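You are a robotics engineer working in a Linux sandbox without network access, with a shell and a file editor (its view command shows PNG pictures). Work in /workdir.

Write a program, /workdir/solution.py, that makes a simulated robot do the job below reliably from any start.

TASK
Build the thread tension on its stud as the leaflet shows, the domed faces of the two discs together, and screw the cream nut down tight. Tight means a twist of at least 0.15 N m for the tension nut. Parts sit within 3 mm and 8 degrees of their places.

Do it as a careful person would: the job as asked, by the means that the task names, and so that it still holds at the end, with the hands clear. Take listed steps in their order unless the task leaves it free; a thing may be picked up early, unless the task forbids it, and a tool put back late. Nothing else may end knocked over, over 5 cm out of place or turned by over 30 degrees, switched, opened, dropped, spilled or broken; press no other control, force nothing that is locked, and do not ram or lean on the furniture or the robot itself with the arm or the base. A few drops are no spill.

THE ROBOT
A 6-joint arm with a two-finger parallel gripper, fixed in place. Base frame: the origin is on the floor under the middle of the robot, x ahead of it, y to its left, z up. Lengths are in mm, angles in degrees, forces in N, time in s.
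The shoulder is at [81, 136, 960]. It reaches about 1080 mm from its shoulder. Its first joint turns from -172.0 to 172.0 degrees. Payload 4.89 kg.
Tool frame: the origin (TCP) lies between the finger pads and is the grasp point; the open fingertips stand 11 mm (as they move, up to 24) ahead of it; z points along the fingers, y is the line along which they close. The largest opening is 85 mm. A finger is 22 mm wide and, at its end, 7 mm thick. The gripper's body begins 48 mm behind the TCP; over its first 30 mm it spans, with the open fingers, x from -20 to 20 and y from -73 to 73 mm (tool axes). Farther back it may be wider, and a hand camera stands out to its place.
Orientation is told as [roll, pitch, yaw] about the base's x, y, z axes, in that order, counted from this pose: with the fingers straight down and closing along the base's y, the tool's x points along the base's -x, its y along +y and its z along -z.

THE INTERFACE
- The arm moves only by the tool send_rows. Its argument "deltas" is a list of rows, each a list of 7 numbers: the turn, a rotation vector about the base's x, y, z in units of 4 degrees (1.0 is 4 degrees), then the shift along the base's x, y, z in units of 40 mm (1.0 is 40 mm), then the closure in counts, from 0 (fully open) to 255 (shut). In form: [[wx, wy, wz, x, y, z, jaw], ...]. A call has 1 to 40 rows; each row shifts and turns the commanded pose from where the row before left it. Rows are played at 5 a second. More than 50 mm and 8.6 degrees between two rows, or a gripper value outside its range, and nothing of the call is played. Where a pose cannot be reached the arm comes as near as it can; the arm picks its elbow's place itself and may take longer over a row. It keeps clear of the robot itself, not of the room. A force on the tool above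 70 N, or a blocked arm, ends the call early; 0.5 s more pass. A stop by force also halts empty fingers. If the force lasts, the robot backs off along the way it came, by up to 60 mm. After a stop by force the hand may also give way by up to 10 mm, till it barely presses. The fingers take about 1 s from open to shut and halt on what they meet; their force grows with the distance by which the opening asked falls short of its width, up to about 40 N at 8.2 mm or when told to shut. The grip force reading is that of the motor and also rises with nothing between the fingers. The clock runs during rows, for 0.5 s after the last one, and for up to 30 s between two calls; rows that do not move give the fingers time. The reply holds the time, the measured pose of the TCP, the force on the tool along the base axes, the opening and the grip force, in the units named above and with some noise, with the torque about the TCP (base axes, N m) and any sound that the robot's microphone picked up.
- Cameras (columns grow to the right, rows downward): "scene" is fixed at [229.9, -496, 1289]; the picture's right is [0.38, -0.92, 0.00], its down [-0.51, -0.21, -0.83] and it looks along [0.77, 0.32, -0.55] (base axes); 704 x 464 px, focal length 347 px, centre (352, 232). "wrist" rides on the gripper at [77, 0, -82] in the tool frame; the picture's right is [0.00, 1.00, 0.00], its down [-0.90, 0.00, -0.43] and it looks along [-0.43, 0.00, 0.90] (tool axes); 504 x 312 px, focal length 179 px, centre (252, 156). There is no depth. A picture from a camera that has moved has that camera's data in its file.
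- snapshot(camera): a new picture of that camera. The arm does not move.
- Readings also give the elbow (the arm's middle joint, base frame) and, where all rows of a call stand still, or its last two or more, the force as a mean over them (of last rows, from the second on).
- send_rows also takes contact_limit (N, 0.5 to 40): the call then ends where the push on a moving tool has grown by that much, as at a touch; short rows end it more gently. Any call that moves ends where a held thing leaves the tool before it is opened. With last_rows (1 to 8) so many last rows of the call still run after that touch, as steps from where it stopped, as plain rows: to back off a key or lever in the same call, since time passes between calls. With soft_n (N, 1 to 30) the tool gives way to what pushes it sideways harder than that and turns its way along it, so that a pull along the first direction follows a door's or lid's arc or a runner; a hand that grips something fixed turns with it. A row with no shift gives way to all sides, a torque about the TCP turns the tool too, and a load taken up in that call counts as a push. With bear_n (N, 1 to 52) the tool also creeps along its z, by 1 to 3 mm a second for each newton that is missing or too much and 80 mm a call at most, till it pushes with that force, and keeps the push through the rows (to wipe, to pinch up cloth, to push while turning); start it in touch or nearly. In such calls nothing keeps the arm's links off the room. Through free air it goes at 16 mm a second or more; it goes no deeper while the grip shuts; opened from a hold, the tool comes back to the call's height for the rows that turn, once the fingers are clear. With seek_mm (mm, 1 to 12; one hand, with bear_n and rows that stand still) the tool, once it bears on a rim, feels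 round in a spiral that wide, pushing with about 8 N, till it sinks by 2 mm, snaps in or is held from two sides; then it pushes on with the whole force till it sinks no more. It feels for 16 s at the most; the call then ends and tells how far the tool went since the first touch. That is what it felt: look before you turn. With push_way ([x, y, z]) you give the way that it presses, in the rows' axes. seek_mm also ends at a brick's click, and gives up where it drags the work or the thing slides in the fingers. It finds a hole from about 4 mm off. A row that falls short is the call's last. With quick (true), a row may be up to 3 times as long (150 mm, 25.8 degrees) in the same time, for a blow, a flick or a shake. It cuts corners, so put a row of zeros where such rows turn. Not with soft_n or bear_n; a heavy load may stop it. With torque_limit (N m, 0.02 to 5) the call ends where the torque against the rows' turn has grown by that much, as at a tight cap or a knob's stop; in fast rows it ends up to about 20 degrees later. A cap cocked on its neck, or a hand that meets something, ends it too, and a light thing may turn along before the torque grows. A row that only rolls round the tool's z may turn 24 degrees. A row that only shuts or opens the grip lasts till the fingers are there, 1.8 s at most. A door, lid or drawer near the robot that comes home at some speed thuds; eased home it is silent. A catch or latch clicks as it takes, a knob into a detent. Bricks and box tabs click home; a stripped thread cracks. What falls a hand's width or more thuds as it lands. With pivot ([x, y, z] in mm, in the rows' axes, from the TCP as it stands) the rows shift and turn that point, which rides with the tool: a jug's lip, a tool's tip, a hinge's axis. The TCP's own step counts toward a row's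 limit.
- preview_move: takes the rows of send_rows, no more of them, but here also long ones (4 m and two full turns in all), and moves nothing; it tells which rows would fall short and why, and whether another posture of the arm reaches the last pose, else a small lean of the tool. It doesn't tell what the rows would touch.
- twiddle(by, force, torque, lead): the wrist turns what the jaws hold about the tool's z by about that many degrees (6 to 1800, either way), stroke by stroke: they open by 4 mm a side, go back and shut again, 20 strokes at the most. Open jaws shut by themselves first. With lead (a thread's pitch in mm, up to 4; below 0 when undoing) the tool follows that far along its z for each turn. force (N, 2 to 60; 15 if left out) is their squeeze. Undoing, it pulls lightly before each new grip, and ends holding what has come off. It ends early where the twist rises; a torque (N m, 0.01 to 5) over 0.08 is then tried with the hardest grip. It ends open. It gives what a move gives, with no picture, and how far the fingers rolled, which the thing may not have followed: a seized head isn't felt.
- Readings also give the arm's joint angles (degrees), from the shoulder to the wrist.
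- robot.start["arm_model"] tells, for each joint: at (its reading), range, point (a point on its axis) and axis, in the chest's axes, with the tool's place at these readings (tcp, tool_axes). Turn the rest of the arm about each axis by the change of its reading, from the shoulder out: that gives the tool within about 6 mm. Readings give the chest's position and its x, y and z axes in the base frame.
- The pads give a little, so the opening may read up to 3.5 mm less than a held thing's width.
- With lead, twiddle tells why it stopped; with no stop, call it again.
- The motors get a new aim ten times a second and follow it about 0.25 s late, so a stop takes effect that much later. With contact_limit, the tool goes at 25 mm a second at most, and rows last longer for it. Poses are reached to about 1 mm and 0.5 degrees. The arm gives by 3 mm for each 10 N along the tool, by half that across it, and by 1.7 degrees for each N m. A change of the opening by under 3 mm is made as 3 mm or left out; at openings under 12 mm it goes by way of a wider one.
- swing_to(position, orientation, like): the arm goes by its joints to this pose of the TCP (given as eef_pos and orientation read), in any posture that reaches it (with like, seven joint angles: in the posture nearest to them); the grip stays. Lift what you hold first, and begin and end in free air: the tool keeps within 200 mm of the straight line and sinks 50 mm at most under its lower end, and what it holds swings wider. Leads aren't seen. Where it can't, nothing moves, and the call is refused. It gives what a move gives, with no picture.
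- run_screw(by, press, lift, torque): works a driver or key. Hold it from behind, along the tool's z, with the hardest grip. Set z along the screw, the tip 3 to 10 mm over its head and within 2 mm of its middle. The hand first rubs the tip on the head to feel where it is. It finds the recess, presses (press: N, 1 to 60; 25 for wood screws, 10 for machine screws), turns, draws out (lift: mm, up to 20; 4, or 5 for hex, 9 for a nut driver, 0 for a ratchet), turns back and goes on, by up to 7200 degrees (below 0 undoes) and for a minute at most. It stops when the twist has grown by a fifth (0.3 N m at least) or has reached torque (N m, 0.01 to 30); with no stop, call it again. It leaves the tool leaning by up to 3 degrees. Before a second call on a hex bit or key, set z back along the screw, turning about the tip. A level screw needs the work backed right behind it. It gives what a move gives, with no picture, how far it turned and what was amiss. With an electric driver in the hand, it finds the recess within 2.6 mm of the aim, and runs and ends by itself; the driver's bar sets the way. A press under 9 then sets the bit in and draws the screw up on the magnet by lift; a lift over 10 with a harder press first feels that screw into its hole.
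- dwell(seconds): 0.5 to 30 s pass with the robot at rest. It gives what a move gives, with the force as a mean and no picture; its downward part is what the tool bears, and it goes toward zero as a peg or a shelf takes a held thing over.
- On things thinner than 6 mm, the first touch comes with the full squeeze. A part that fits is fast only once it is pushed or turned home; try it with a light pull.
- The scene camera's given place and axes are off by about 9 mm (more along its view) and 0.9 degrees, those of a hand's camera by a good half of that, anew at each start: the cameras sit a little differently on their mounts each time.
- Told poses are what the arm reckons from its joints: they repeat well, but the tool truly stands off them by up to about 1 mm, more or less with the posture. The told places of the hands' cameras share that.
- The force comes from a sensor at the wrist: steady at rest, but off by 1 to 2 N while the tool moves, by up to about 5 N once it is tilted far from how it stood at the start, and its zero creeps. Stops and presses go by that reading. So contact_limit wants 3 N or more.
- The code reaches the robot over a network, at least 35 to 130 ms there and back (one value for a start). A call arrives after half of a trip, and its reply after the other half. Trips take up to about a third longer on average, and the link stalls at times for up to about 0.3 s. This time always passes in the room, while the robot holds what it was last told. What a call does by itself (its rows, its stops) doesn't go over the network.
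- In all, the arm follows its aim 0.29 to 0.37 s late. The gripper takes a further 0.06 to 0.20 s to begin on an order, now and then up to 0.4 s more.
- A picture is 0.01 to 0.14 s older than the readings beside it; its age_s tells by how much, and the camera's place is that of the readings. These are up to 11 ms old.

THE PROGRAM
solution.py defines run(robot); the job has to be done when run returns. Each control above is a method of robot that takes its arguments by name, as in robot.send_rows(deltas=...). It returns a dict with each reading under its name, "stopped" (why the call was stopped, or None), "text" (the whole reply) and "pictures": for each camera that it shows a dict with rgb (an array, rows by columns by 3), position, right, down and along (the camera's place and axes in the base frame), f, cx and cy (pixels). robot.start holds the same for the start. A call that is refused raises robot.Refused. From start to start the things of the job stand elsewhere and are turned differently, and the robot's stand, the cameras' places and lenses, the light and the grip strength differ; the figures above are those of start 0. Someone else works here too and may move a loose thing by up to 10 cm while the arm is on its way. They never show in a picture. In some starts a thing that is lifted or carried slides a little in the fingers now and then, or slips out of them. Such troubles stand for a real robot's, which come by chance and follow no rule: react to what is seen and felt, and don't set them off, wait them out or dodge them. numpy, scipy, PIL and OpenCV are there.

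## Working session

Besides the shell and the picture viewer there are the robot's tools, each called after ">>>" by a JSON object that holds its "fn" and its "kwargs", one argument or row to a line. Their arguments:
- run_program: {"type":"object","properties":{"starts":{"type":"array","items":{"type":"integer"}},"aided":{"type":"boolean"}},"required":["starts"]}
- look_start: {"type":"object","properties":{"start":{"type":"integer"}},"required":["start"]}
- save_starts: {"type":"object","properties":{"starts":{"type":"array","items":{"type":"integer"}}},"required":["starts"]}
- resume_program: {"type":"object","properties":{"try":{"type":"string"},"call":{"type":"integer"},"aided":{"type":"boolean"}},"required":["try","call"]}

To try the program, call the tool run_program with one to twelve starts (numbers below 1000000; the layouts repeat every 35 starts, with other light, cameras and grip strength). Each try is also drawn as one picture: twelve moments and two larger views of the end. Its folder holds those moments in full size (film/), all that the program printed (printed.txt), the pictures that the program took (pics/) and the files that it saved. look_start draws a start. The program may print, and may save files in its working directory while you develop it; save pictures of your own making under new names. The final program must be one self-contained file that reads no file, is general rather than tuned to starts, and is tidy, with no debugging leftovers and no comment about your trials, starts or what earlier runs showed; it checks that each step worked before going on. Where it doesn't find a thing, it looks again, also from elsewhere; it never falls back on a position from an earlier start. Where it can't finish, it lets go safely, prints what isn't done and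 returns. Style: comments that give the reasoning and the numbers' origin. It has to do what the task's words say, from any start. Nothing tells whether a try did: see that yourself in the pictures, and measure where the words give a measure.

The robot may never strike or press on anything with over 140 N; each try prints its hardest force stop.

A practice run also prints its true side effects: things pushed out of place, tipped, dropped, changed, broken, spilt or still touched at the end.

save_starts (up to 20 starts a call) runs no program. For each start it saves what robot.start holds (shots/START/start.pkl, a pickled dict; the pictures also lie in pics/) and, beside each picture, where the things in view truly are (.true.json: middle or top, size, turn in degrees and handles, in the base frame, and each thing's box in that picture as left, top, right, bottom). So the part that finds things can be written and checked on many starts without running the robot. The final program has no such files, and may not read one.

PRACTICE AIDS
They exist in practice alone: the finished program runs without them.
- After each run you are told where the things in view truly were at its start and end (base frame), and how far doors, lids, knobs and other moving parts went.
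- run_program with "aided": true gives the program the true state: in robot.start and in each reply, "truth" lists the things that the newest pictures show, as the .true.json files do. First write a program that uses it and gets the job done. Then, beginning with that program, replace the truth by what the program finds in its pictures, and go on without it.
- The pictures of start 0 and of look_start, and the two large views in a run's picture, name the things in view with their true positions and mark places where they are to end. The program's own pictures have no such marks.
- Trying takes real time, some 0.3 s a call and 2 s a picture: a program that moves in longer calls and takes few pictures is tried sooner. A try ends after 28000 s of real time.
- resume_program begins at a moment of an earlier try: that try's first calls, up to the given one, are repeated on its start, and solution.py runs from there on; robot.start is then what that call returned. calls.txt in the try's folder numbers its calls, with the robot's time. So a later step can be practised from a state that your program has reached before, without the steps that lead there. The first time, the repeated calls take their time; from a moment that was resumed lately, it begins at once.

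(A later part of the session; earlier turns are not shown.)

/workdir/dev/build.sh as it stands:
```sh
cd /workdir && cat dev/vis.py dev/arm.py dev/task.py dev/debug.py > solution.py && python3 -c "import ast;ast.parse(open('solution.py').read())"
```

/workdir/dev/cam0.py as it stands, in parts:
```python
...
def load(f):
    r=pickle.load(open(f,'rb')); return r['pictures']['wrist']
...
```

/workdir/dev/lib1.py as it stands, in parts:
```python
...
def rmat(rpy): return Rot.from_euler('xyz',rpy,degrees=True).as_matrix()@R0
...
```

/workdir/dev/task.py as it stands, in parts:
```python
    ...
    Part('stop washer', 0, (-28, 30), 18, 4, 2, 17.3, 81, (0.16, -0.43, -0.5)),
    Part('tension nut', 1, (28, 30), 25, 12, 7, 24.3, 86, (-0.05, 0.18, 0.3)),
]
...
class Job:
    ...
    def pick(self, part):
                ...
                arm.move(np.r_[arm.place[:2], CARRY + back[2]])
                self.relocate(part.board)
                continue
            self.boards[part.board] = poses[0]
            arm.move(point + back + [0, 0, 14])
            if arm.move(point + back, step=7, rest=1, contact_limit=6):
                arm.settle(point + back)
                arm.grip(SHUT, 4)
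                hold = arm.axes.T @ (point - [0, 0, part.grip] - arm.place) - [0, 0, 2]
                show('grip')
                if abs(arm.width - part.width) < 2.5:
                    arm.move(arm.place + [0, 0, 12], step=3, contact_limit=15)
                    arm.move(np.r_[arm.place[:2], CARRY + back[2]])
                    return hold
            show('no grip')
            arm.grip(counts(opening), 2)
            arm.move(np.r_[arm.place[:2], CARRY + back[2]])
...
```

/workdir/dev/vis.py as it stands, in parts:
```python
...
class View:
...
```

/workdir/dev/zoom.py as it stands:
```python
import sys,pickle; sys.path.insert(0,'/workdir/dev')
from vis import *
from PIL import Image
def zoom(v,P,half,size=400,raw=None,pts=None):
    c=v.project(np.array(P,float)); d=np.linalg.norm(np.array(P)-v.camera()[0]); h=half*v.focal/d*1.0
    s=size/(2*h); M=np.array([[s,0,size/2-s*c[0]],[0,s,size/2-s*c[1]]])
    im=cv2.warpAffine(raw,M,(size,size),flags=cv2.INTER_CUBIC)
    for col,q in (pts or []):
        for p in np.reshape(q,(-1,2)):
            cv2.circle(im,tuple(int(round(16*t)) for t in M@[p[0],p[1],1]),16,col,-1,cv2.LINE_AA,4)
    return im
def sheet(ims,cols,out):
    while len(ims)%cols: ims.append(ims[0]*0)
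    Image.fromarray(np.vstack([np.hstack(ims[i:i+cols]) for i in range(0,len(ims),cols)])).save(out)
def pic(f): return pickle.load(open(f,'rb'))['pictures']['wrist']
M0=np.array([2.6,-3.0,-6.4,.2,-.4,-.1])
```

```bash
cd /workdir; cut -c1-260 runs/013_start1/log.txt; echo; cut -c1-260 runs/013_start3/log.txt; ls runs/013_start3 | head -80 | tr '\n' ' '
```

```text
survey [ 577.72 -429.42  169.77  873.1  -439.48  161.62  720.06 -487.41    0.08] [0.53 0.21 0.77 0.9  0.64 0.95 0.93 0.71 1.   0.99 0.74 0.73 0.97 0.99 0.69] [-4.63 -2.9   1.81 -0.15 -0.11  0.27]
pre check spring barrel 136.35 [-0.07 -0.42 -0.09] [0.73] 0.05 [ 555.47 -395.31  772.  ]
  > grip 32.8 [554.8, -388.3, 788.3] [0.1, 29.8, 98.0] F [-0.32, -1.43, -0.51] w 20.9 39.5  
  > STOP 37.2 [669.6, -454.0, 882.6] [-0.1, 29.9, 113.2] F [0.64, -2.24, -0.99] w 0.0 19.7 stopped in row 6: the held thing left the tool; the commanded pose is now the measured one 
  truth 08_side [674.0, -395.0, 749.0] tilt 174 off(level frame) [  58.57  -27.52 -117.05] w 0.0
  truth 09_over [672.0, -395.0, 746.0] tilt 180 off(level frame) [103.51   7.58 -94.27] w 0.0

survey [ 547.96 -424.18  208.45  910.47 -433.53  206.38  720.29 -488.14    0.  ] [0.71 0.   0.7  0.96 0.65 0.85 0.94 0.54 0.98 0.99 0.84 0.73 0.98 0.96 0.76] [ 1.06  0.73  0.1   0.32 -0.21  0.19]
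pre check spring barrel 142.91 [ 0.01  0.12 -0.03] [0.7] 0.09 [ 509.07 -411.    772.  ]
  > grip 30.8 [507.4, -403.7, 788.5] [0.2, 29.9, 100.6] F [0.61, -0.05, 0.05] w 20.8 33.4  
  truth 08_side [669.0, -470.0, 864.0] tilt 0 off(level frame) [-0.69  0.36 -1.65] w 20.8
  truth 09_over [720.0, -489.0, 838.0] tilt 0 off(level frame) [-0.1   0.21 -1.75] w 20.8
  > seek 51.2 [717.6, -482.0, 797.3] [0.0, 30.0, 113.7] F [0.42, 0.12, -0.14] w 20.8 32.7 stopped in row 10: it sank and bears again, or is held from two sides; the commanded pose is now the measured one 
level 34.55 40 [0.27 0.31]
  truth 10_after [720.0, -488.0, 777.0] tilt 0 off(level frame) [ -0.29   0.53 -88.45] w 35.9
pre felt washer 161.1 [0.   0.44 0.06] [0.52] 0.22 [ 948.9  -447.49  766.  ]
  > grip 63.0 [943.8, -442.4, 782.9] [0.3, 30.3, 134.9] F [0.12, 0.06, -0.51] w 26.5 32.9  
  truth 12_side [775.0, -479.0, 860.0] tilt 1 off(level frame) [-0.95 -0.03 -1.48] w 26.5
  truth 13_over [721.0, -488.0, 834.0] tilt 1 off(level frame) [-0.56 -0.18 -2.09] w 26.5
  > seek 83.1 [717.3, -482.1, 802.2] [0.1, 30.2, 113.4] F [0.25, 0.18, 0.26] w 26.5 32.6 stopped in row 10: it sank and bears again, or is held from two sides; the commanded pose is now the measured one 
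level 44.99 50 [-0.43  0.5 ]
  truth 14_after [720.0, -488.0, 785.0] tilt 0 off(level frame) [ -0.46  -0.09 -76.32] w 41.6
pre lower tension disc 144.58 [-0.09 -0.04  0.09] [0.5] 0.03 [ 537.6  -463.82  766.  ]
  > grip 94.4 [536.4, -456.5, 782.7] [-0.2, 30.0, 100.3] F [0.42, -0.26, -0.3] w 26.5 32.7  
  truth 16_side [666.0, -481.0, 860.0] tilt 0 off(level frame) [-0.88  0.18 -2.11] w 26.5
  truth 17_over [721.0, -489.0, 834.0] tilt 0 off(level frame) [-0.88 -0.11 -1.66] w 26.5
  > seek 119.6 [717.5, -481.4, 810.5] [0.2, 30.3, 113.8] F [0.01, 0.19, 1.1] w 26.5 32.8 stopped in row 10: it sank and bears again, or is held from two sides; the commanded pose is now the measured one 
level 53.53 57 [-0.41  0.78]
  truth 18_after [720.0, -488.0, 789.0] tilt 0 off(level frame) [ -0.67   0.06 -73.07] w 42.0
pre upper tension disc 159.0 [-0.25 -0.05  0.1 ] [0.82] 0.14 [ 921.86 -393.79  766.  ]
  > grip 132.0 [916.5, -388.4, 782.9] [0.1, 30.0, 134.4] F [0.33, -0.1, -0.97] w 26.5 33.2  
  truth 20_side [770.0, -465.0, 861.0] tilt 180 off(level frame) [-0.71  0.42 -1.63] w 26.5
  truth 21_over [720.0, -490.0, 835.0] tilt 180 off(level frame) [-1.59  0.36 -1.41] w 26.5
  > seek 147.1 [717.3, -481.5, 828.8] [0.2, 29.8, 113.2] F [0.3, 0.6, 0.23] w 26.5 32.6 stopped in row 10: it sank and bears again, or is held from two sides; the commanded pose is now the measured one 
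level 71.63 60 [-0.27  0.63]
  > seek 153.9 [717.2, -481.1, 812.9] [0.2, 29.8, 113.2] F [0.55, 0.37, 1.21] w 26.5 32.7 stopped in row 10: it sank and bears again, or is held from two sides; the commanded pose is now the measured one 
level 55.73 60 [-0.37  1.03]
  truth 22_after [720.0, -488.0, 793.0] tilt 180 off(level frame) [ -0.94   0.08 -68.91] w 42.0
pre release washer 138.17 [ 0.14 -0.08  0.06] [0.67] 0.26 [ 558.26 -384.44  766.  ]
  > grip 164.9 [557.1, -377.6, 783.0] [-0.1, 29.8, 100.5] F [0.23, -0.45, -0.54] w 19.9 32.9  
  truth 24_side [675.0, -459.0, 860.0] tilt 0 off(level frame) [-0.83 -0.23 -1.98] w 19.9
  truth 25_over [721.0, -489.0, 834.0] tilt 0 off(level frame) [-1.16 -0.31 -1.56] w 19.9
  > seek 180.5 [717.2, -482.7, 821.0] [0.1, 30.1, 113.7] F [0.28, 0.33, 0.52] w 19.9 32.5 stopped in row 10: it sank and bears again, or is held from two sides; the commanded pose is now the measured one 
level 63.76 68 [-0.82 -0.12]
  truth 26_after [720.0, -488.0, 797.0] tilt 0 off(level frame) [ -0.29  -0.58 -64.76] w 35.3
pre cone spring 161.83 [ 0.33 -0.18 -0.1 ] [0.83] 0.03 [ 872.11 -418.93  767.  ]
  > grip 192.8 [866.8, -413.7, 784.3] [-0.1, 30.2, 134.9] F [0.46, -0.13, -1.18] w 18.5 32.0  
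  truth 28_side [770.0, -466.0, 866.0] tilt 0 off(level frame) [-1.07  0.5  -1.89] w 18.5
  truth 29_over [720.0, -488.0, 840.0] tilt 0 off(level frame) [-0.54 -0.04 -1.99] w 18.5
  > seek 209.9 [716.8, -482.0, 830.3] [0.0, 30.0, 113.5] F [0.66, 0.58, 0.73] w 18.5 32.9 stopped in row 10: it sank and bears again, or is held from two sides; the commanded pose is now the measured one 
level 71.71 68 [-0.91  0.3 ]
  > seek 213.8 [716.9, -481.9, 823.7] [0.0, 30.0, 113.5] F [0.64, 0.58, 1.44] w 18.5 32.4 stopped in row 10: it sank and bears again, or is held from two sides; the commanded pose is now the measured one 
level 65.11 68 [-0.81  0.4 ]
  truth 30_after [720.0, -488.0, 807.0] tilt 0 off(level frame) [ -0.58  -0.43 -60.61] w 33.6
pre stop washer 140.25 [-0.01  0.06 -0.04] [0.69] 0.09 [ 586.94 -437.09  766.  ]
  > grip 225.8 [585.6, -429.5, 782.3] [0.2, 29.7, 100.6] F [0.44, -0.27, -0.3] w 16.8 32.6  
  truth 32_side [669.0, -467.0, 861.0] tilt 0 off(level frame) [ 0.33  0.29 -1.25] w 16.8
  truth 33_over [721.0, -489.0, 834.0] tilt 1 off(level frame) [-0.79 -0.15 -1.93] w 16.8
  > seek 241.1 [716.6, -481.0, 833.5] [-0.5, 30.6, 112.8] F [-0.04, 0.46, 1.5] w 16.8 32.8 stopped in row 10: it sank and bears again, or is held from two sides; the commanded pose is now the measured one 
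level 76.97 81 [-0.98  0.9 ]
  truth 34_after [719.0, -488.0, 817.0] tilt 0 off(level frame) [ -0.61   0.5  -44.53] w 31.9
pre tension nut 127.86 [ 0.08 -0.2  -0.04] [0.53] 0.04 [ 898.89 -472.84  771.  ]
  > grip 252.2 [898.0, -465.4, 787.1] [-0.1, 30.0, 98.4] F [0.64, -0.04, -0.4] w 24.4 32.6  
  truth 36_side [775.0, -484.0, 865.0] tilt 2 off(level frame) [-0.55 -0.25 -1.24] w 24.4
  truth 37_over [721.0, -489.0, 838.0] tilt 2 off(level frame) [-1.18 -0.19 -1.84] w 24.4
  > seek 265.2 [717.3, -481.9, 847.8] [0.0, 30.0, 113.6] F [0.44, 0.58, 1.9] w 24.4 32.8 stopped in row 10: it sank and bears again, or is held from two sides; the commanded pose is now the measured one 
level 86.43 86 [-0.62  0.19]
  > seek 268.4 [717.3, -481.9, 847.8] [0.0, 30.0, 113.2] F [0.05, 0.81, 2.42] w 24.4 32.8 stopped in row 10: it sank and bears again, or is held from two sides; the commanded pose is now the measured one 
level 86.43 86 [-0.62  0.19]
  > seek 271.8 [717.4, -481.8, 847.8] [0.1, 30.1, 113.3] F [1.45, -0.04, 2.15] w 24.4 32.6 stopped in row 10: it sank and bears again, or is held from two sides; the commanded pose is now the measured one 
level 86.43 86 [-0.52  0.29]
  truth 38_fail [720.0, -488.0, 831.0] tilt 0 off(level frame) [-0.19 -0.22 -1.44] w 24.4
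01_kit.pkl 02_look.pkl 03_look.pkl 04_look.pkl 05_look.pkl 06_look.pkl 07_pre.pkl 08_side.pkl 09_over.pkl 10_after.pkl 11_pre.pkl 12_side.pkl 13_over.pkl 14_after.pkl 15_pre.pkl 16_side.pkl 17_over.pkl 18_after.pkl 19_pre.pkl 20_side.pkl 21_over.pkl 22_after.pkl 23_pre.pkl 24_side.pkl 25_over.pkl 26_after.pkl 27_pre.pkl 28_side.pkl 29_over.pkl 30_after.pkl 31_pre.pkl 32_side.pkl 33_over.pkl 34_after.pkl 35_pre.pkl 36_side.pkl 37_over.pkl 38_fail.pkl calls.txt film film.png log.txt pics printed.txt solution.py 
```

```bash
cd /workdir && sed -i 's/ - arm.place) - \[0, 0, 2\]/ - arm.place)/; s/24.3, 86, (-0.05/24.3, 85.5, (-0.05/' dev/task.py && sh dev/build.sh
```

```text
(no output)
```

>>> {"fn": "run_program", "kwargs": {
  "starts": [2,4,5,6,7,8,9,10,11,21,26,32],
  "aided": true
}}

```text
start 2: the program ran to its end; ended at 469 s after 189 calls; force stops 0; side effects: none; picture: runs/014_start2/film.png
truly, at the start (base frame, mm): check spring barrel middle [330.0, 565.0, 770.0], turned -88.0 degrees; felt washer middle [349.0, 854.0, 766.0], turned -123.0 degrees; tension disc middle [390.0, 567.0, 766.0], turned -88.0 degrees; tension disc middle [299.0, 886.0, 766.0], turned -123.0 degrees; release washer middle [328.0, 621.0, 766.0], turned -88.0 degrees; cone spring middle [269.0, 839.0, 772.0], turned -123.0 degrees; tension nut middle [319.0, 807.0, 770.0], turned -123.0 degrees
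truly, at the end (base frame, mm): tension disc middle [388.0, 720.0, 789.0], turned -73.0 degrees; tension disc middle [388.0, 720.0, 793.0], turned -145.0 degrees; release washer middle [388.0, 720.0, 797.0], turned -73.0 degrees; cone spring middle [388.0, 720.0, 807.0], turned -145.0 degrees; tension nut middle [388.0, 720.0, 825.0], turned 58.0 degrees; peg board middle [359.0, 594.0, 754.0], turned -88.0 degrees; leaflet middle [587.0, 741.0, 873.0], turned -92.0 degrees; peg board middle [308.0, 847.0, 754.0], turned -123.0 degrees; thumb nut middle [348.0, 1051.0, 770.0], turned -90.0 degrees; yellow plug middle [457.0, 395.0, 748.0], turned -90.0 degrees; return spring middle [348.0, 1107.0, 789.0], turned -90.0 degrees; yellow lead middle [324.0, 340.0, 743.0]; edge fence middle [523.0, 1100.0, 753.0], turned -90.0 degrees; pin rack middle [438.0, 1135.0, 758.0], turned -90.0 degrees
Done.

start 4: the program ran to its end; ended at 489 s after 195 calls; force stops 0; side effects: none; picture: runs/014_start4/film.png
truly, at the start (base frame, mm): check spring barrel middle [477.0, -453.0, 770.0], turned -155.0 degrees; felt washer middle [801.0, -489.0, 766.0], turned 168.0 degrees; tension disc middle [502.0, -507.0, 766.0], turned -155.0 degrees; tension disc middle [813.0, -430.0, 766.0], turned 168.0 degrees; release washer middle [528.0, -429.0, 766.0], turned -155.0 degrees; stop washer middle [553.0, -484.0, 766.0], turned -155.0 degrees; tension nut middle [746.0, -477.0, 770.0], turned 168.0 degrees; yellow lead middle [290.0, -474.0, 743.0]; peg board middle [515.0, -468.0, 754.0], turned -155.0 degrees
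truly, at the end (base frame, mm): tension disc middle [670.0, -538.0, 789.0], turned -147.0 degrees; tension disc middle [670.0, -538.0, 793.0], turned 144.0 degrees; release washer middle [670.0, -538.0, 797.0], turned -145.0 degrees; cone spring middle [670.0, -538.0, 807.0], turned 179.0 degrees; tension nut middle [670.0, -538.0, 825.0], turned -26.0 degrees; leaflet middle [629.0, -734.0, 873.0], turned -177.0 degrees; peg board middle [780.0, -454.0, 754.0], turned 168.0 degrees; peg board middle [515.0, -468.0, 754.0], turned -155.0 degrees; thumb nut middle [1001.0, -498.0, 770.0], turned 180.0 degrees; yellow plug middle [345.0, -607.0, 748.0], turned 180.0 degrees; ram middle [1027.0, -588.0, 794.0], turned -180.0 degrees; yellow lead middle [290.0, -474.0, 743.0]; edge fence middle [1050.0, -673.0, 753.0], turned 180.0 degrees; pivot pin middle [1085.0, -588.0, 769.0], turned 180.0 degrees; pin rack middle [1085.0, -588.0, 758.0], turned -180.0 degrees
Done.

start 5: the program ran to its end; ended at 160 s after 99 calls; force stops 0; side effects: none; picture: runs/014_start5/film.png
truly, at the start (base frame, mm): check spring barrel middle [320.0, 528.0, 770.0], turned -116.0 degrees; tension disc middle [374.0, 502.0, 766.0], turned -116.0 degrees; stop washer middle [399.0, 552.0, 766.0], turned -116.0 degrees; tension nut middle [340.0, 765.0, 770.0], turned -71.0 degrees; blue plug middle [448.0, 185.0, 747.0], turned -90.0 degrees; yellow plug middle [457.0, 235.0, 748.0], turned -90.0 degrees; yellow plug middle [457.0, 345.0, 748.0], turned -90.0 degrees; yellow lead middle [324.0, 290.0, 743.0]
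truly, at the end (base frame, mm): tension disc middle [388.0, 670.0, 793.0], turned -73.0 degrees; release washer middle [345.0, 579.0, 766.0], turned -116.0 degrees; cone spring middle [283.0, 746.0, 772.0], turned -71.0 degrees; stop washer middle [399.0, 552.0, 766.0], turned -116.0 degrees; tension nut middle [340.0, 765.0, 770.0], turned -71.0 degrees; peg board middle [360.0, 540.0, 754.0], turned -116.0 degrees; leaflet middle [574.0, 661.0, 873.0], turned -93.0 degrees; yellow plug middle [457.0, 345.0, 748.0], turned -90.0 degrees; peg board middle [303.0, 782.0, 754.0], turned -71.0 degrees; yellow lead middle [324.0, 290.0, 743.0]; yellow plug middle [457.0, 235.0, 748.0], turned -90.0 degrees; blue plug middle [448.0, 185.0, 747.0], turned -90.0 degrees
Not finished: a peg board was not found again

start 6: the program ran to its end; ended at 177 s after 102 calls; force stops 0; side effects: none; picture: runs/014_start6/film.png
truly, at the start (base frame, mm): check spring barrel middle [381.0, 496.0, 770.0], turned -86.0 degrees; tension disc middle [441.0, 501.0, 766.0], turned -86.0 degrees; tension disc middle [361.0, 933.0, 766.0], turned -109.0 degrees; cone spring middle [343.0, 880.0, 772.0], turned -109.0 degrees
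truly, at the end (base frame, mm): tension disc middle [438.0, 720.0, 793.0], turned -112.0 degrees; release washer middle [377.0, 552.0, 766.0], turned -86.0 degrees; cone spring middle [343.0, 880.0, 772.0], turned -109.0 degrees; stop washer middle [437.0, 557.0, 766.0], turned -86.0 degrees; tension nut middle [400.0, 861.0, 770.0], turned -109.0 degrees; peg board middle [409.0, 527.0, 754.0], turned -86.0 degrees; yellow plug middle [507.0, 395.0, 748.0], turned -90.0 degrees; leaflet middle [631.0, 661.0, 873.0], turned -93.0 degrees; yellow lead middle [374.0, 340.0, 743.0]; yellow plug middle [507.0, 285.0, 748.0], turned -90.0 degrees; blue plug middle [499.0, 235.0, 747.0], turned -90.0 degrees; peg board middle [380.0, 897.0, 754.0], turned -109.0 degrees
Not finished: a peg board was not found again

start 7: the program ran to its end; ended at 172 s after 99 calls; force stops 0; side effects: none; picture: runs/014_start7/film.png
truly, at the start (base frame, mm): check spring barrel middle [557.0, -467.0, 770.0], turned -172.0 degrees; felt washer middle [881.0, -453.0, 766.0], turned -161.0 degrees; tension disc middle [565.0, -527.0, 766.0], turned -172.0 degrees; tension disc middle [862.0, -396.0, 766.0], turned -161.0 degrees; release washer middle [612.0, -460.0, 766.0], turned -172.0 degrees; stop washer middle [620.0, -519.0, 766.0], turned -172.0 degrees; tension nut middle [828.0, -471.0, 770.0], turned -161.0 degrees; yellow plug middle [395.0, -557.0, 748.0], turned 180.0 degrees; yellow lead middle [340.0, -424.0, 743.0]; peg board middle [589.0, -493.0, 754.0], turned -172.0 degrees; yellow plug middle [285.0, -557.0, 748.0], turned -180.0 degrees
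truly, at the end (base frame, mm): tension disc middle [720.0, -488.0, 793.0], turned -174.0 degrees; release washer middle [612.0, -460.0, 766.0], turned -172.0 degrees; cone spring middle [809.0, -414.0, 772.0], turned -161.0 degrees; stop washer middle [620.0, -519.0, 766.0], turned -172.0 degrees; tension nut middle [828.0, -471.0, 770.0], turned -161.0 degrees; peg board middle [589.0, -493.0, 754.0], turned -172.0 degrees; leaflet middle [785.0, -674.0, 873.0], turned -180.0 degrees; yellow plug middle [395.0, -557.0, 748.0], turned 180.0 degrees; peg board middle [845.0, -433.0, 754.0], turned -161.0 degrees; yellow lead middle [340.0, -424.0, 743.0]
Not finished: a peg board was not found again

start 8: the program ran to its end; ended at 181 s after 111 calls; force stops 0; side effects: none; picture: runs/014_start8/film.png
truly, at the start (base frame, mm): check spring barrel middle [248.0, 580.0, 770.0], turned -93.0 degrees; felt washer middle [366.0, 867.0, 766.0], turned -111.0 degrees; tension disc middle [308.0, 578.0, 766.0], turned -93.0 degrees; tension disc middle [310.0, 888.0, 766.0], turned -111.0 degrees; release washer middle [250.0, 636.0, 766.0], turned -93.0 degrees; cone spring middle [290.0, 836.0, 772.0], turned -111.0 degrees; stop washer middle [310.0, 634.0, 766.0], turned -93.0 degrees; tension nut middle [346.0, 815.0, 770.0], turned -111.0 degrees; yellow plug middle [457.0, 235.0, 748.0], turned -90.0 degrees; yellow lead middle [324.0, 290.0, 743.0]; blue plug middle [449.0, 185.0, 747.0], turned -90.0 degrees; yellow plug middle [457.0, 345.0, 748.0], turned -90.0 degrees
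truly, at the end (base frame, mm): tension disc middle [388.0, 670.0, 793.0], turned -111.0 degrees; release washer middle [250.0, 636.0, 766.0], turned -93.0 degrees; cone spring middle [290.0, 836.0, 772.0], turned -111.0 degrees; stop washer middle [310.0, 634.0, 766.0], turned -93.0 degrees; tension nut middle [346.0, 815.0, 770.0], turned -111.0 degrees; peg board middle [279.0, 607.0, 754.0], turned -93.0 degrees; leaflet middle [560.0, 678.0, 873.0], turned -92.0 degrees; peg board middle [328.0, 851.0, 754.0], turned -111.0 degrees; yellow plug middle [457.0, 345.0, 748.0], turned -90.0 degrees
Not finished: a peg board was not found again

start 9: the program ran to its end; ended at 464 s after 179 calls; force stops 0; side effects: none; picture: runs/014_start9/film.png
truly, at the start (base frame, mm): check spring barrel middle [537.0, -307.0, 770.0], turned 169.0 degrees; tension disc middle [525.0, -365.0, 766.0], turned 169.0 degrees; tension nut middle [859.0, -431.0, 770.0], turned -178.0 degrees; blue plug middle [235.0, -499.0, 747.0], turned 180.0 degrees; yellow plug middle [285.0, -507.0, 748.0], turned -180.0 degrees; yellow lead middle [340.0, -374.0, 743.0]; yellow plug middle [395.0, -507.0, 748.0], turned 180.0 degrees
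truly, at the end (base frame, mm): tension disc middle [720.0, -438.0, 793.0], turned -172.0 degrees; release washer middle [720.0, -438.0, 797.0], turned -168.0 degrees; cone spring middle [720.0, -438.0, 807.0], turned -171.0 degrees; tension nut middle [720.0, -438.0, 825.0], turned -1.0 degrees; leaflet middle [720.0, -622.0, 873.0], turned -179.0 degrees; peg board middle [885.0, -400.0, 754.0], turned -178.0 degrees; peg board middle [559.0, -341.0, 754.0], turned 169.0 degrees; thumb nut middle [1051.0, -398.0, 770.0], turned 180.0 degrees; ram middle [1077.0, -488.0, 794.0], turned -180.0 degrees; return spring middle [1107.0, -398.0, 789.0], turned 180.0 degrees; edge fence middle [1100.0, -573.0, 753.0], turned 180.0 degrees; pin rack middle [1135.0, -488.0, 758.0], turned -180.0 degrees
Done.

start 10: the program ran to its end; ended at 456 s after 187 calls; force stops 0; side effects: none; picture: runs/014_start10/film.png
truly, at the start (base frame, mm): check spring barrel middle [533.0, -389.0, 770.0], turned -160.0 degrees; felt washer middle [877.0, -457.0, 766.0], turned 175.0 degrees; tension disc middle [554.0, -445.0, 766.0], turned -160.0 degrees; tension disc middle [882.0, -398.0, 766.0], turned 175.0 degrees; release washer middle [586.0, -370.0, 766.0], turned -160.0 degrees; cone spring middle [826.0, -393.0, 772.0], turned 175.0 degrees; tension nut middle [822.0, -453.0, 770.0], turned 175.0 degrees; yellow plug middle [345.0, -557.0, 748.0], turned 180.0 degrees; yellow lead middle [290.0, -424.0, 743.0]; yellow plug middle [235.0, -557.0, 748.0], turned -180.0 degrees; blue plug middle [185.0, -549.0, 747.0], turned 180.0 degrees; peg board middle [570.0, -407.0, 754.0], turned -160.0 degrees; leaflet middle [636.0, -652.0, 873.0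], turned 179.0 degrees
truly, at the end (base frame, mm): tension disc middle [670.0, -488.0, 789.0], turned -141.0 degrees; tension disc middle [670.0, -488.0, 793.0], turned -177.0 degrees; release washer middle [670.0, -488.0, 797.0], turned -141.0 degrees; cone spring middle [670.0, -488.0, 807.0], turned -176.0 degrees; tension nut middle [670.0, -488.0, 825.0], turned -11.0 degrees; leaflet middle [636.0, -652.0, 873.0], turned 179.0 degrees; peg board middle [570.0, -407.0, 754.0], turned -160.0 degrees; peg board middle [852.0, -425.0, 754.0], turned 175.0 degrees; thumb nut middle [1001.0, -448.0, 770.0], turned 180.0 degrees; yellow plug middle [345.0, -557.0, 748.0], turned 180.0 degrees; ram middle [1027.0, -538.0, 794.0], turned -180.0 degrees; return spring middle [1057.0, -448.0, 789.0], turned 180.0 degrees; yellow lead middle [290.0, -424.0, 743.0]; edge fence middle [1050.0, -623.0, 753.0], turned 180.0 degrees; pivot pin middle [1085.0, -538.0, 769.0], turned 180.0 degrees; pin rack middle [1085.0, -538.0, 758.0], turned -180.0 degrees
Done.

start 11: the program ran to its end; ended at 166 s after 99 calls; force stops 0; side effects: none; picture: runs/014_start11/film.png
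truly, at the start (base frame, mm): check spring barrel middle [294.0, 549.0, 770.0], turned -122.0 degrees; felt washer middle [401.0, 837.0, 766.0], turned -86.0 degrees; tension disc middle [345.0, 518.0, 766.0], turned -122.0 degrees; tension disc middle [341.0, 833.0, 766.0], turned -86.0 degrees; release washer middle [323.0, 597.0, 766.0], turned -122.0 degrees; cone spring middle [345.0, 777.0, 772.0], turned -86.0 degrees; stop washer middle [374.0, 565.0, 766.0], turned -122.0 degrees; tension nut middle [405.0, 781.0, 770.0], turned -86.0 degrees; yellow plug middle [457.0, 345.0, 748.0], turned -90.0 degrees; yellow lead middle [324.0, 290.0, 743.0]; yellow plug middle [457.0, 235.0, 748.0], turned -90.0 degrees; leaflet middle [559.0, 585.0, 873.0], turned -87.0 degrees; blue plug middle [449.0, 185.0, 747.0], turned -90.0 degrees; peg board middle [334.0, 557.0, 754.0], turned -122.0 degrees
truly, at the end (base frame, mm): tension disc middle [388.0, 670.0, 789.0], turned -111.0 degrees; tension disc middle [388.0, 670.0, 793.0], turned -75.0 degrees; release washer middle [323.0, 597.0, 766.0], turned -122.0 degrees; cone spring middle [345.0, 777.0, 772.0], turned -86.0 degrees; stop washer middle [374.0, 565.0, 766.0], turned -122.0 degrees; tension nut middle [405.0, 781.0, 770.0], turned -86.0 degrees; peg board middle [334.0, 557.0, 754.0], turned -122.0 degrees; leaflet middle [559.0, 585.0, 873.0], turned -87.0 degrees; yellow plug middle [457.0, 345.0, 748.0], turned -90.0 degrees; peg board middle [373.0, 807.0, 754.0], turned -86.0 degrees; yellow lead middle [324.0, 290.0, 743.0]; yellow plug middle [457.0, 235.0, 748.0], turned -90.0 degrees
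Not finished: a peg board was not found again

start 21: the program ran to its end; ended at 423 s after 182 calls; force stops 0; side effects: none; picture: runs/014_start21/film.png
truly, at the start (base frame, mm): felt washer middle [14.0, 592.0, 766.0], turned 38.0 degrees; tension disc middle [286.0, 814.0, 766.0], turned 81.0 degrees; tension disc middle [51.0, 545.0, 766.0], turned 38.0 degrees; release washer middle [336.0, 749.0, 766.0], turned 81.0 degrees; cone spring middle [95.0, 580.0, 772.0], turned 38.0 degrees; stop washer middle [277.0, 759.0, 766.0], turned 81.0 degrees; tension nut middle [58.0, 627.0, 770.0], turned 38.0 degrees; peg board middle [55.0, 586.0, 754.0], turned 38.0 degrees; leaflet middle [30.0, 852.0, 873.0], turned 50.0 degrees; thumb nut middle [-35.0, 457.0, 770.0], turned 45.0 degrees; return spring middle [-74.0, 418.0, 789.0], turned 45.0 degrees; peg board middle [311.0, 782.0, 754.0], turned 81.0 degrees; pin rack middle [-158.0, 462.0, 758.0], turned 45.0 degrees; peg board middle [-94.0, 398.0, 754.0], turned 45.0 degrees
truly, at the end (base frame, mm): tension disc middle [171.0, 720.0, 789.0], turned 87.0 degrees; tension disc middle [171.0, 720.0, 793.0], turned 51.0 degrees; release washer middle [171.0, 720.0, 797.0], turned 92.0 degrees; cone spring middle [171.0, 720.0, 807.0], turned 50.0 degrees; tension nut middle [171.0, 720.0, 825.0], turned -141.0 degrees; leaflet middle [30.0, 852.0, 873.0], turned 50.0 degrees; peg board middle [311.0, 782.0, 754.0], turned 81.0 degrees; peg board middle [55.0, 586.0, 754.0], turned 38.0 degrees; yellow plug middle [352.0, 998.0, 748.0], turned 45.0 degrees; yellow lead middle [485.0, 944.0, 743.0]
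Done.

start 26: the program ran to its end; ended at 276 s after 169 calls; force stops 0; side effects: none; picture: runs/014_start26/film.png
truly, at the start (base frame, mm): check spring barrel middle [819.0, 263.0, 770.0], turned -27.0 degrees; felt washer middle [427.0, 376.0, 766.0], turned 2.0 degrees; tension disc middle [847.0, 317.0, 766.0], turned -27.0 degrees; tension disc middle [430.0, 316.0, 766.0], turned 2.0 degrees; release washer middle [769.0, 289.0, 766.0], turned -27.0 degrees; cone spring middle [486.0, 318.0, 772.0], turned 2.0 degrees; stop washer middle [797.0, 342.0, 766.0], turned -27.0 degrees; tension nut middle [483.0, 378.0, 770.0], turned 2.0 degrees; peg board middle [456.0, 347.0, 754.0], turned 2.0 degrees
truly, at the end (base frame, mm): tension disc middle [630.0, 388.0, 793.0], turned 0.0 degrees; tension nut middle [581.0, 329.0, 746.0], turned 85.0 degrees; leaflet middle [654.0, 564.0, 873.0], turned 0.0 degrees; peg board middle [456.0, 347.0, 754.0], turned 2.0 degrees; peg board middle [808.0, 303.0, 754.0], turned -27.0 degrees; thumb nut middle [299.0, 348.0, 770.0], turned 0.0 degrees; yellow plug middle [955.0, 457.0, 748.0], turned 0.0 degrees; ram middle [273.0, 438.0, 794.0], turned 0.0 degrees; return spring middle [243.0, 348.0, 789.0], turned 0.0 degrees; yellow lead middle [1010.0, 324.0, 743.0]; edge fence middle [250.0, 523.0, 753.0], turned 0.0 degrees; pin rack middle [215.0, 438.0, 758.0], turned 0.0 degrees; peg board middle [215.0, 348.0, 754.0], turned 0.0 degrees; thumb nut middle [187.0, 348.0, 770.0], turned 0.0 degrees
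Not finished: dropped

start 32: the program ran to its end; ended at 470 s after 194 calls; force stops 0; side effects: none; picture: runs/014_start32/film.png
truly, at the start (base frame, mm): check spring barrel middle [292.0, -836.0, 770.0], turned -95.0 degrees; felt washer middle [338.0, -442.0, 766.0], turned -84.0 degrees; tension disc middle [351.0, -841.0, 766.0], turned -95.0 degrees; tension disc middle [278.0, -448.0, 766.0], turned -84.0 degrees; release washer middle [296.0, -780.0, 766.0], turned -95.0 degrees; cone spring middle [284.0, -504.0, 772.0], turned -84.0 degrees; stop washer middle [356.0, -785.0, 766.0], turned -95.0 degrees; tension nut middle [343.0, -498.0, 770.0], turned -84.0 degrees; ram middle [438.0, -273.0, 794.0], turned -90.0 degrees; pivot pin middle [438.0, -215.0, 769.0], turned -90.0 degrees; return spring middle [348.0, -243.0, 789.0], turned -90.0 degrees; lower die middle [438.0, -157.0, 775.0], turned -90.0 degrees; pin rack middle [438.0, -215.0, 758.0], turned -90.0 degrees; edge fence middle [523.0, -250.0, 753.0], turned -90.0 degrees; thumb nut middle [348.0, -299.0, 770.0], turned -90.0 degrees; thumb nut middle [348.0, -187.0, 770.0], turned -90.0 degrees
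truly, at the end (base frame, mm): tension disc middle [388.0, -630.0, 789.0], turned -97.0 degrees; tension disc middle [388.0, -630.0, 793.0], turned -56.0 degrees; release washer middle [388.0, -630.0, 797.0], turned -92.0 degrees; cone spring middle [388.0, -630.0, 807.0], turned -57.0 degrees; tension nut middle [388.0, -630.0, 825.0], turned 62.0 degrees; leaflet middle [567.0, -671.0, 873.0], turned -94.0 degrees; peg board middle [311.0, -473.0, 754.0], turned -84.0 degrees; peg board middle [324.0, -810.0, 754.0], turned -95.0 degrees; thumb nut middle [348.0, -299.0, 770.0], turned -90.0 degrees; yellow plug middle [457.0, -955.0, 748.0], turned -90.0 degrees; ram middle [438.0, -273.0, 794.0], turned -90.0 degrees; return spring middle [348.0, -243.0, 789.0], turned -90.0 degrees; yellow lead middle [324.0, -1010.0, 743.0]; edge fence middle [523.0, -250.0, 753.0], turned -90.0 degrees; pivot pin middle [438.0, -215.0, 769.0], turned -90.0 degrees; pin rack middle [438.0, -215.0, 758.0], turned -90.0 degrees
Done.
```

```bash
cd /workdir; grep -A5 "^pre release" runs/014_start{5,8}/log.txt -h | cut -c1-200 | head -14; grep -h "^pre release" runs/014*/log.txt | cut -c1-100; echo; tail -6 runs/014_start26/log.txt | cut -c1-250; echo; tail -14 runs/014_start2/log.txt | cut -c1-200; echo; grep -h "truth.*over" runs/014*/log.txt | awk -F'[][]' '{print $4}' | awk '{n++; if ($1*$1+$2*$2>1.7 || $3*$3>1.5) print}END{print n}'; grep -h "truth.*over" runs/014*/log.txt | grep -v "tilt [012] \|tilt 1[78]" | cut -c1-150;  grep -h STOP runs/014*/log.txt | cut -c1-250; grep -h "grip" runs/014*/log.txt | awk '{print $NF}' | tr '\n' ' '
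```

```text
pre release washer 144.45 [ 0.07  0.25 -0.13] [0.69] 0.93 [346.03 579.13 766.  ]
relocate [359.51 540.1  243.92] [0.93] 0.44
relocate [347.15 508.14 154.63] [0.22] 0.55
relocate [411.94 400.87  82.64] [0.15] 0.67
relocate [360.44 540.28 244.42] [0.78] 0.58
relocate [346.78 506.27 154.2 ] [0.21] 0.56
--
pre release washer 157.99 [ 0.04  0.41 -0.13] [0.61] 0.84 [250.27 636.29 766.  ]
relocate [278.18 606.24 267.31] [0.92] 0.57
relocate [279.43 571.35 177.64] [0.26] 0.57
relocate [141.61 672.12  -0.01] [0.27] 0.67
relocate [278.38 606.75 267.36] [0.87] 0.59
relocate [247.39 607.88  87.83] [0.4] 0.65
pre release washer 126.91 [ 0.01 -0.35  0.12] [0.78] 0.14 [ 585.78 -370.99  766.  ]
pre release washer 136.42 [ 0.5   0.2  -0.11] [0.72] 0.64 [325.12 595.32 766.  ]
pre release washer 133.31 [-0.16 -0.02  0.14] [0.71] 0.19 [327.81 621.25 766.  ]
pre release washer 155.28 [-0.23 -0.01  0.17] [0.61] 0.17 [335.62 749.18 766.  ]
pre release washer 130.95 [-0.48  0.56 -0.21] [0.79] 0.34 [768.51 288.81 766.  ]
pre release washer 158.68 [0.4  0.47 0.13] [0.6] 0.14 [ 296.1  -780.12  766.  ]
pre release washer 139.45 [0.26 0.4  0.19] [0.78] 0.13 [ 529.39 -429.43  766.  ]
pre release washer 144.45 [ 0.07  0.25 -0.13] [0.69] 0.93 [346.03 579.13 766.  ]
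pre release washer 142.08 [-0.18  0.08  0.04] [0.73] 0.8 [378.03 552.08 766.  ]
pre release washer 155.65 [0.67 0.17 0.23] [0.76] 0.66 [ 611.68 -460.55  766.  ]
pre release washer 157.99 [ 0.04  0.41 -0.13] [0.61] 0.84 [250.27 636.29 766.  ]
pre release washer 127.6 [-0.03 -0.1   0.1 ] [0.72] 0.23 [ 591.64 -317.96  766.  ]

  truth 34_after [631.0, 388.0, 817.0] tilt 0 off(level frame) [ -0.51   0.81 -45.09] w 32.5
pre tension nut 140.5 [ 0.05 -0.38  0.21] [0.49] 0.07 [482.51 377.72 771.  ]
  > grip 269.1 [475.6, 377.7, 787.8] [0.2, 29.9, -177.7] F [0.24, 0.35, 0.75] w 24.8 27.7  
  > STOP 273.4 [566.3, 383.3, 883.5] [0.0, 29.9, -175.6] F [0.4, 0.0, 0.0] w 0.0 20.3 stopped in row 4: the held thing left the tool; the commanded pose is now the measured one 
  truth 36_side [581.0, 329.0, 746.0] tilt 180 off(level frame) [  -3.58   55.1  -119.7 ] w 0.0
  truth 37_over [581.0, 329.0, 746.0] tilt 180 off(level frame) [ 52.54  54.84 -94.22] w 0.0

  truth 34_after [388.0, 721.0, 817.0] tilt 0 off(level frame) [  0.03  -0.15 -44.36] w 32.4
pre tension nut 129.18 [ 0.16 -0.26 -0.28] [0.72] 0.04 [318.42 807.23 771.  ]
  > grip 270.0 [311.4, 804.2, 787.1] [-0.3, 30.0, -158.6] F [0.63, -1.81, 0.65] w 24.8 33.3  
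  truth 36_side [353.0, 763.0, 866.0] tilt 0 off(level frame) [-0.09  0.42 -0.07] w 24.8
  truth 37_over [388.0, 719.0, 840.0] tilt 0 off(level frame) [0.37 0.21 0.03] w 24.8
  > seek 296.4 [381.0, 715.6, 847.7] [-0.4, 30.7, -145.8] F [-0.34, -1.72, 2.91] w 24.8 33.9  
level 84.6 85.5 [-0.26  0.02]
  truth 38_after [388.0, 720.0, 831.0] tilt 0 off(level frame) [  1.21   2.41 -34.25] w 38.3
  > twiddle 361.2 [387.7, 720.1, 840.9] [-1.0, 0.3, 56.1] F [-0.2, 0.08, 0.42] w 35.9 0.0  
720.0
  > twiddle 415.1 [388.1, 720.7, 838.7] [-0.8, -0.6, 56.2] F [1.32, -0.01, -0.07] w 35.9 0.1  
720.0
  > twiddle 465.3 [387.8, 720.0, 837.9] [-0.4, -0.1, 43.9] F [0.77, -0.18, 0.85] w 35.9 0.0 the twist at the wrist rose to the torque asked for 
531.0

 1.55 -0.69 -0.51
 1.42  0.02 -0.  
 0.56 -1.39  0.16
 2.32 -1.73  1.23
-1.88  0.07  0.51
-0.87  1.21  0.56
 52.54  54.84 -94.22
 1.37  0.12 -0.  
 1.22  0.57 -0.26
1.11 0.78 0.37
 1.02  1.06 -0.14
 0.51 -0.12 -6.62
 1.24 -0.58 -0.  
 1.24 -0.89  0.37
 1.71 -0.15  3.03
 2.75 -0.18 -1.17
76
  > STOP 273.4 [566.3, 383.3, 883.5] [0.0, 29.9, -175.6] F [0.4, 0.0, 0.0] w 0.0 20.3 stopped in row 4: the held thing left the tool; the commanded pose is now the measured one 
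33.7 33.5 33.9 33.6 33.8 33.5 33.5 33.6 31.7 32.3 31.5 32.0 34.1 33.8 33.8 33.9 34.0 33.9 33.6 33.3 38.0 38.1 38.0 37.7 37.7 37.7 38.1 37.9 28.0 27.9 27.5 28.0 28.3 28.0 27.9 27.7 41.1 40.2 41.1 40.5 41.1 40.9 40.8 41.2 35.0 34.4 34.9 34.6 34.1 34.4 34.5 35.1 35.2 35.3 34.8 34.3 23.9 23.9 23.9 23.5 27.5 27.3 27.8 27.7 22.8 22.6 23.0 22.8 39.2 39.2 38.7 38.6 39.2 39.2 38.4 39.0 
```

```bash
cd /workdir && for f in runs/014*/log.txt; do awk -v f=$f -F'[][]' '/^pre/{p=$1} /truth.*side/{s=$0} /truth.*over/{split($4,a," "); if (a[1]*a[1]+a[2]*a[2]>3.5 || a[3]*a[3]>1.5) {print f, p; print s; print; getline; print; getline; print}}' $f; done | cut -c1-170; grep -h "^level" runs/014*/log.txt | awk '{print $3,$2}' | sort -n | awk '{a[$1]=a[$1]" "$2}END{for(k in a)print k":"a[k]}' | sort -n; grep -h seek runs/014*/log.txt | sed 's/.* w [0-9.]* [0-9.]* //' | sed 's/row [0-9]*//' | sort | uniq -c
```

```text
runs/014_start11/log.txt pre lower tension disc 141.41 
  truth 16_side [372.0, 615.0, 862.0] tilt 1 off(level frame) [ 1.26 -0.79 -0.14] w 26.4
  truth 17_over [386.0, 668.0, 837.0] tilt 1 off(level frame) [ 2.32 -1.73  1.23] w 26.4
  > seek 114.8 [384.9, 666.8, 810.8] [0.0, 29.7, -146.1] F [-0.81, -1.58, 2.3] w 26.4 31.9 stopped in row 10: it sank and bears again, or is held from two sides; the comm
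level 51.4 57 [1.86 2.43]
runs/014_start21/log.txt pre felt washer 123.84 
  truth 12_side [129.0, 686.0, 863.0] tilt 1 off(level frame) [-1.62  0.47  0.33] w 26.3
  truth 13_over [171.0, 721.0, 837.0] tilt 0 off(level frame) [-1.88  0.07  0.51] w 26.3
  > seek 88.7 [164.9, 712.7, 801.5] [-0.2, 29.7, -128.9] F [-0.11, 0.29, 1.19] w 26.3 37.4 stopped in row 10: it sank and bears again, or is held from two sides; the comm
level 43.03 50 [-0.15 -0.48]
runs/014_start26/log.txt pre tension nut 140.5 
  truth 36_side [581.0, 329.0, 746.0] tilt 180 off(level frame) [  -3.58   55.1  -119.7 ] w 0.0
  truth 37_over [581.0, 329.0, 746.0] tilt 180 off(level frame) [ 52.54  54.84 -94.22] w 0.0
  truth 37_over [581.0, 329.0, 746.0] tilt 180 off(level frame) [ 52.54  54.84 -94.22] w 0.0
  truth 37_over [581.0, 329.0, 746.0] tilt 180 off(level frame) [ 52.54  54.84 -94.22] w 0.0
runs/014_start5/log.txt pre check spring barrel 144.38 
  truth 08_side [364.0, 621.0, 859.0] tilt 0 off(level frame) [ 0.16 -0.21 -7.04] w 20.7
  truth 09_over [388.0, 670.0, 833.0] tilt 1 off(level frame) [ 0.51 -0.12 -6.62] w 20.7
  > seek 52.0 [382.0, 666.4, 802.3] [-0.1, 30.1, -146.4] F [0.53, 0.63, -0.46] w 20.7 34.3 stopped in row 10: it sank and bears again, or is held from two sides; the comm
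level 37.82 40 [-0.47  0.04]
runs/014_start8/log.txt pre upper tension disc 139.19 
  truth 20_side [368.0, 721.0, 865.0] tilt 178 off(level frame) [ 1.4  -0.24  2.55] w 26.4
  truth 21_over [386.0, 669.0, 839.0] tilt 178 off(level frame) [ 1.71 -0.15  3.03] w 26.4
  > seek 158.9 [382.6, 666.8, 825.7] [-0.2, 29.7, -146.5] F [1.14, -0.6, 1.83] w 26.4 23.2 stopped in row 10: it sank and bears again, or is held from two sides; the comm
level 67.41 60 [1.59 0.87]
runs/014_start9/log.txt pre cone spring 135.51 
  truth 28_side [769.0, -412.0, 867.0] tilt 2 off(level frame) [ 1.94 -0.89 -1.14] w 18.5
  truth 29_over [719.0, -436.0, 841.0] tilt 2 off(level frame) [ 2.75 -0.18 -1.17] w 18.5
  > seek 209.2 [717.4, -433.2, 824.6] [-0.1, 29.8, 116.6] F [1.47, -2.22, 0.82] w 18.5 38.7 stopped in row 10: it sank and bears again, or is held from two sides; the com
level 65.7 68 [ 0.67 -1.53]
40: 31.53 32.01 32.09 32.39 32.41 32.55 32.67 32.84 33.2 33.39 33.96 37.82
50: 42.61 42.71 42.82 42.91 42.91 42.97 42.99 43.03 43.04 43.19 43.23 43.23 69.77 70.43
57: 50.57 51.28 51.39 51.4 52.01 52.08 52.2 52.3 52.67 52.7 52.78 52.99 69.77 69.78 69.9
60: 51.79 52.89 53.81 53.99 54.2 54.81 54.87 54.96 54.99 55.03 55.14 55.69 67.41 69.89 69.97
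68: 61.79 62.59 62.59 62.88 63.03 63.11 63.12 63.21 63.79 64.31 64.7 64.8 65.5 65.7 69.7 69.91 70.09
81: 74.96 75.0 75.04 75.09 75.19 75.26 75.33
85.5: 84.52 84.52 84.6 84.7 84.87 85.06 87.17 91.02
      4  
     84 stopped in : it sank and bears again, or is held from two sides; the commanded pose is now the measured one 
```

```bash
cd /workdir && python3 - <<'E'
import sys,glob; sys.path.insert(0,'dev')
from zoom import *; from lib1 import rmat
ims=[]
for s in (5,8,2,26):
  for tag in ('side','over'):
    fs=sorted(glob.glob(f'runs/014_start{s}/*_{tag}.pkl'))
    if s in(5,8) and tag=='over': continue
    row=[]
    for f in fs[:8]:
        r=pickle.load(open(f,'rb')); v=View(r['pictures']['wrist'],r['job']['mount'])
        P=np.array(r['arm']['eef_pos'])+rmat(r['arm']['orientation'])@[-2,0,18]
        row.append(zoom(v,P,26,230,r['pictures']['wrist']['rgb']))
    if s in (5,8):
      for f in sorted(glob.glob(f'runs/014_start{s}/*_pre.pkl'))[1:5]:
        r=pickle.load(open(f,'rb')); v=View(r['pictures']['wrist'],r['job']['mount'])
        P=np.array(r['arm']['eef_pos'])+rmat(r['arm']['orientation'])@[-2,0,18]-[0,0,35]
        row.append(zoom(v,P,26,230,r['pictures']['wrist']['rgb']))
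    ims+=row
sheet(ims,8,'dev/m1.png')
E
```

```text
(no output)
```

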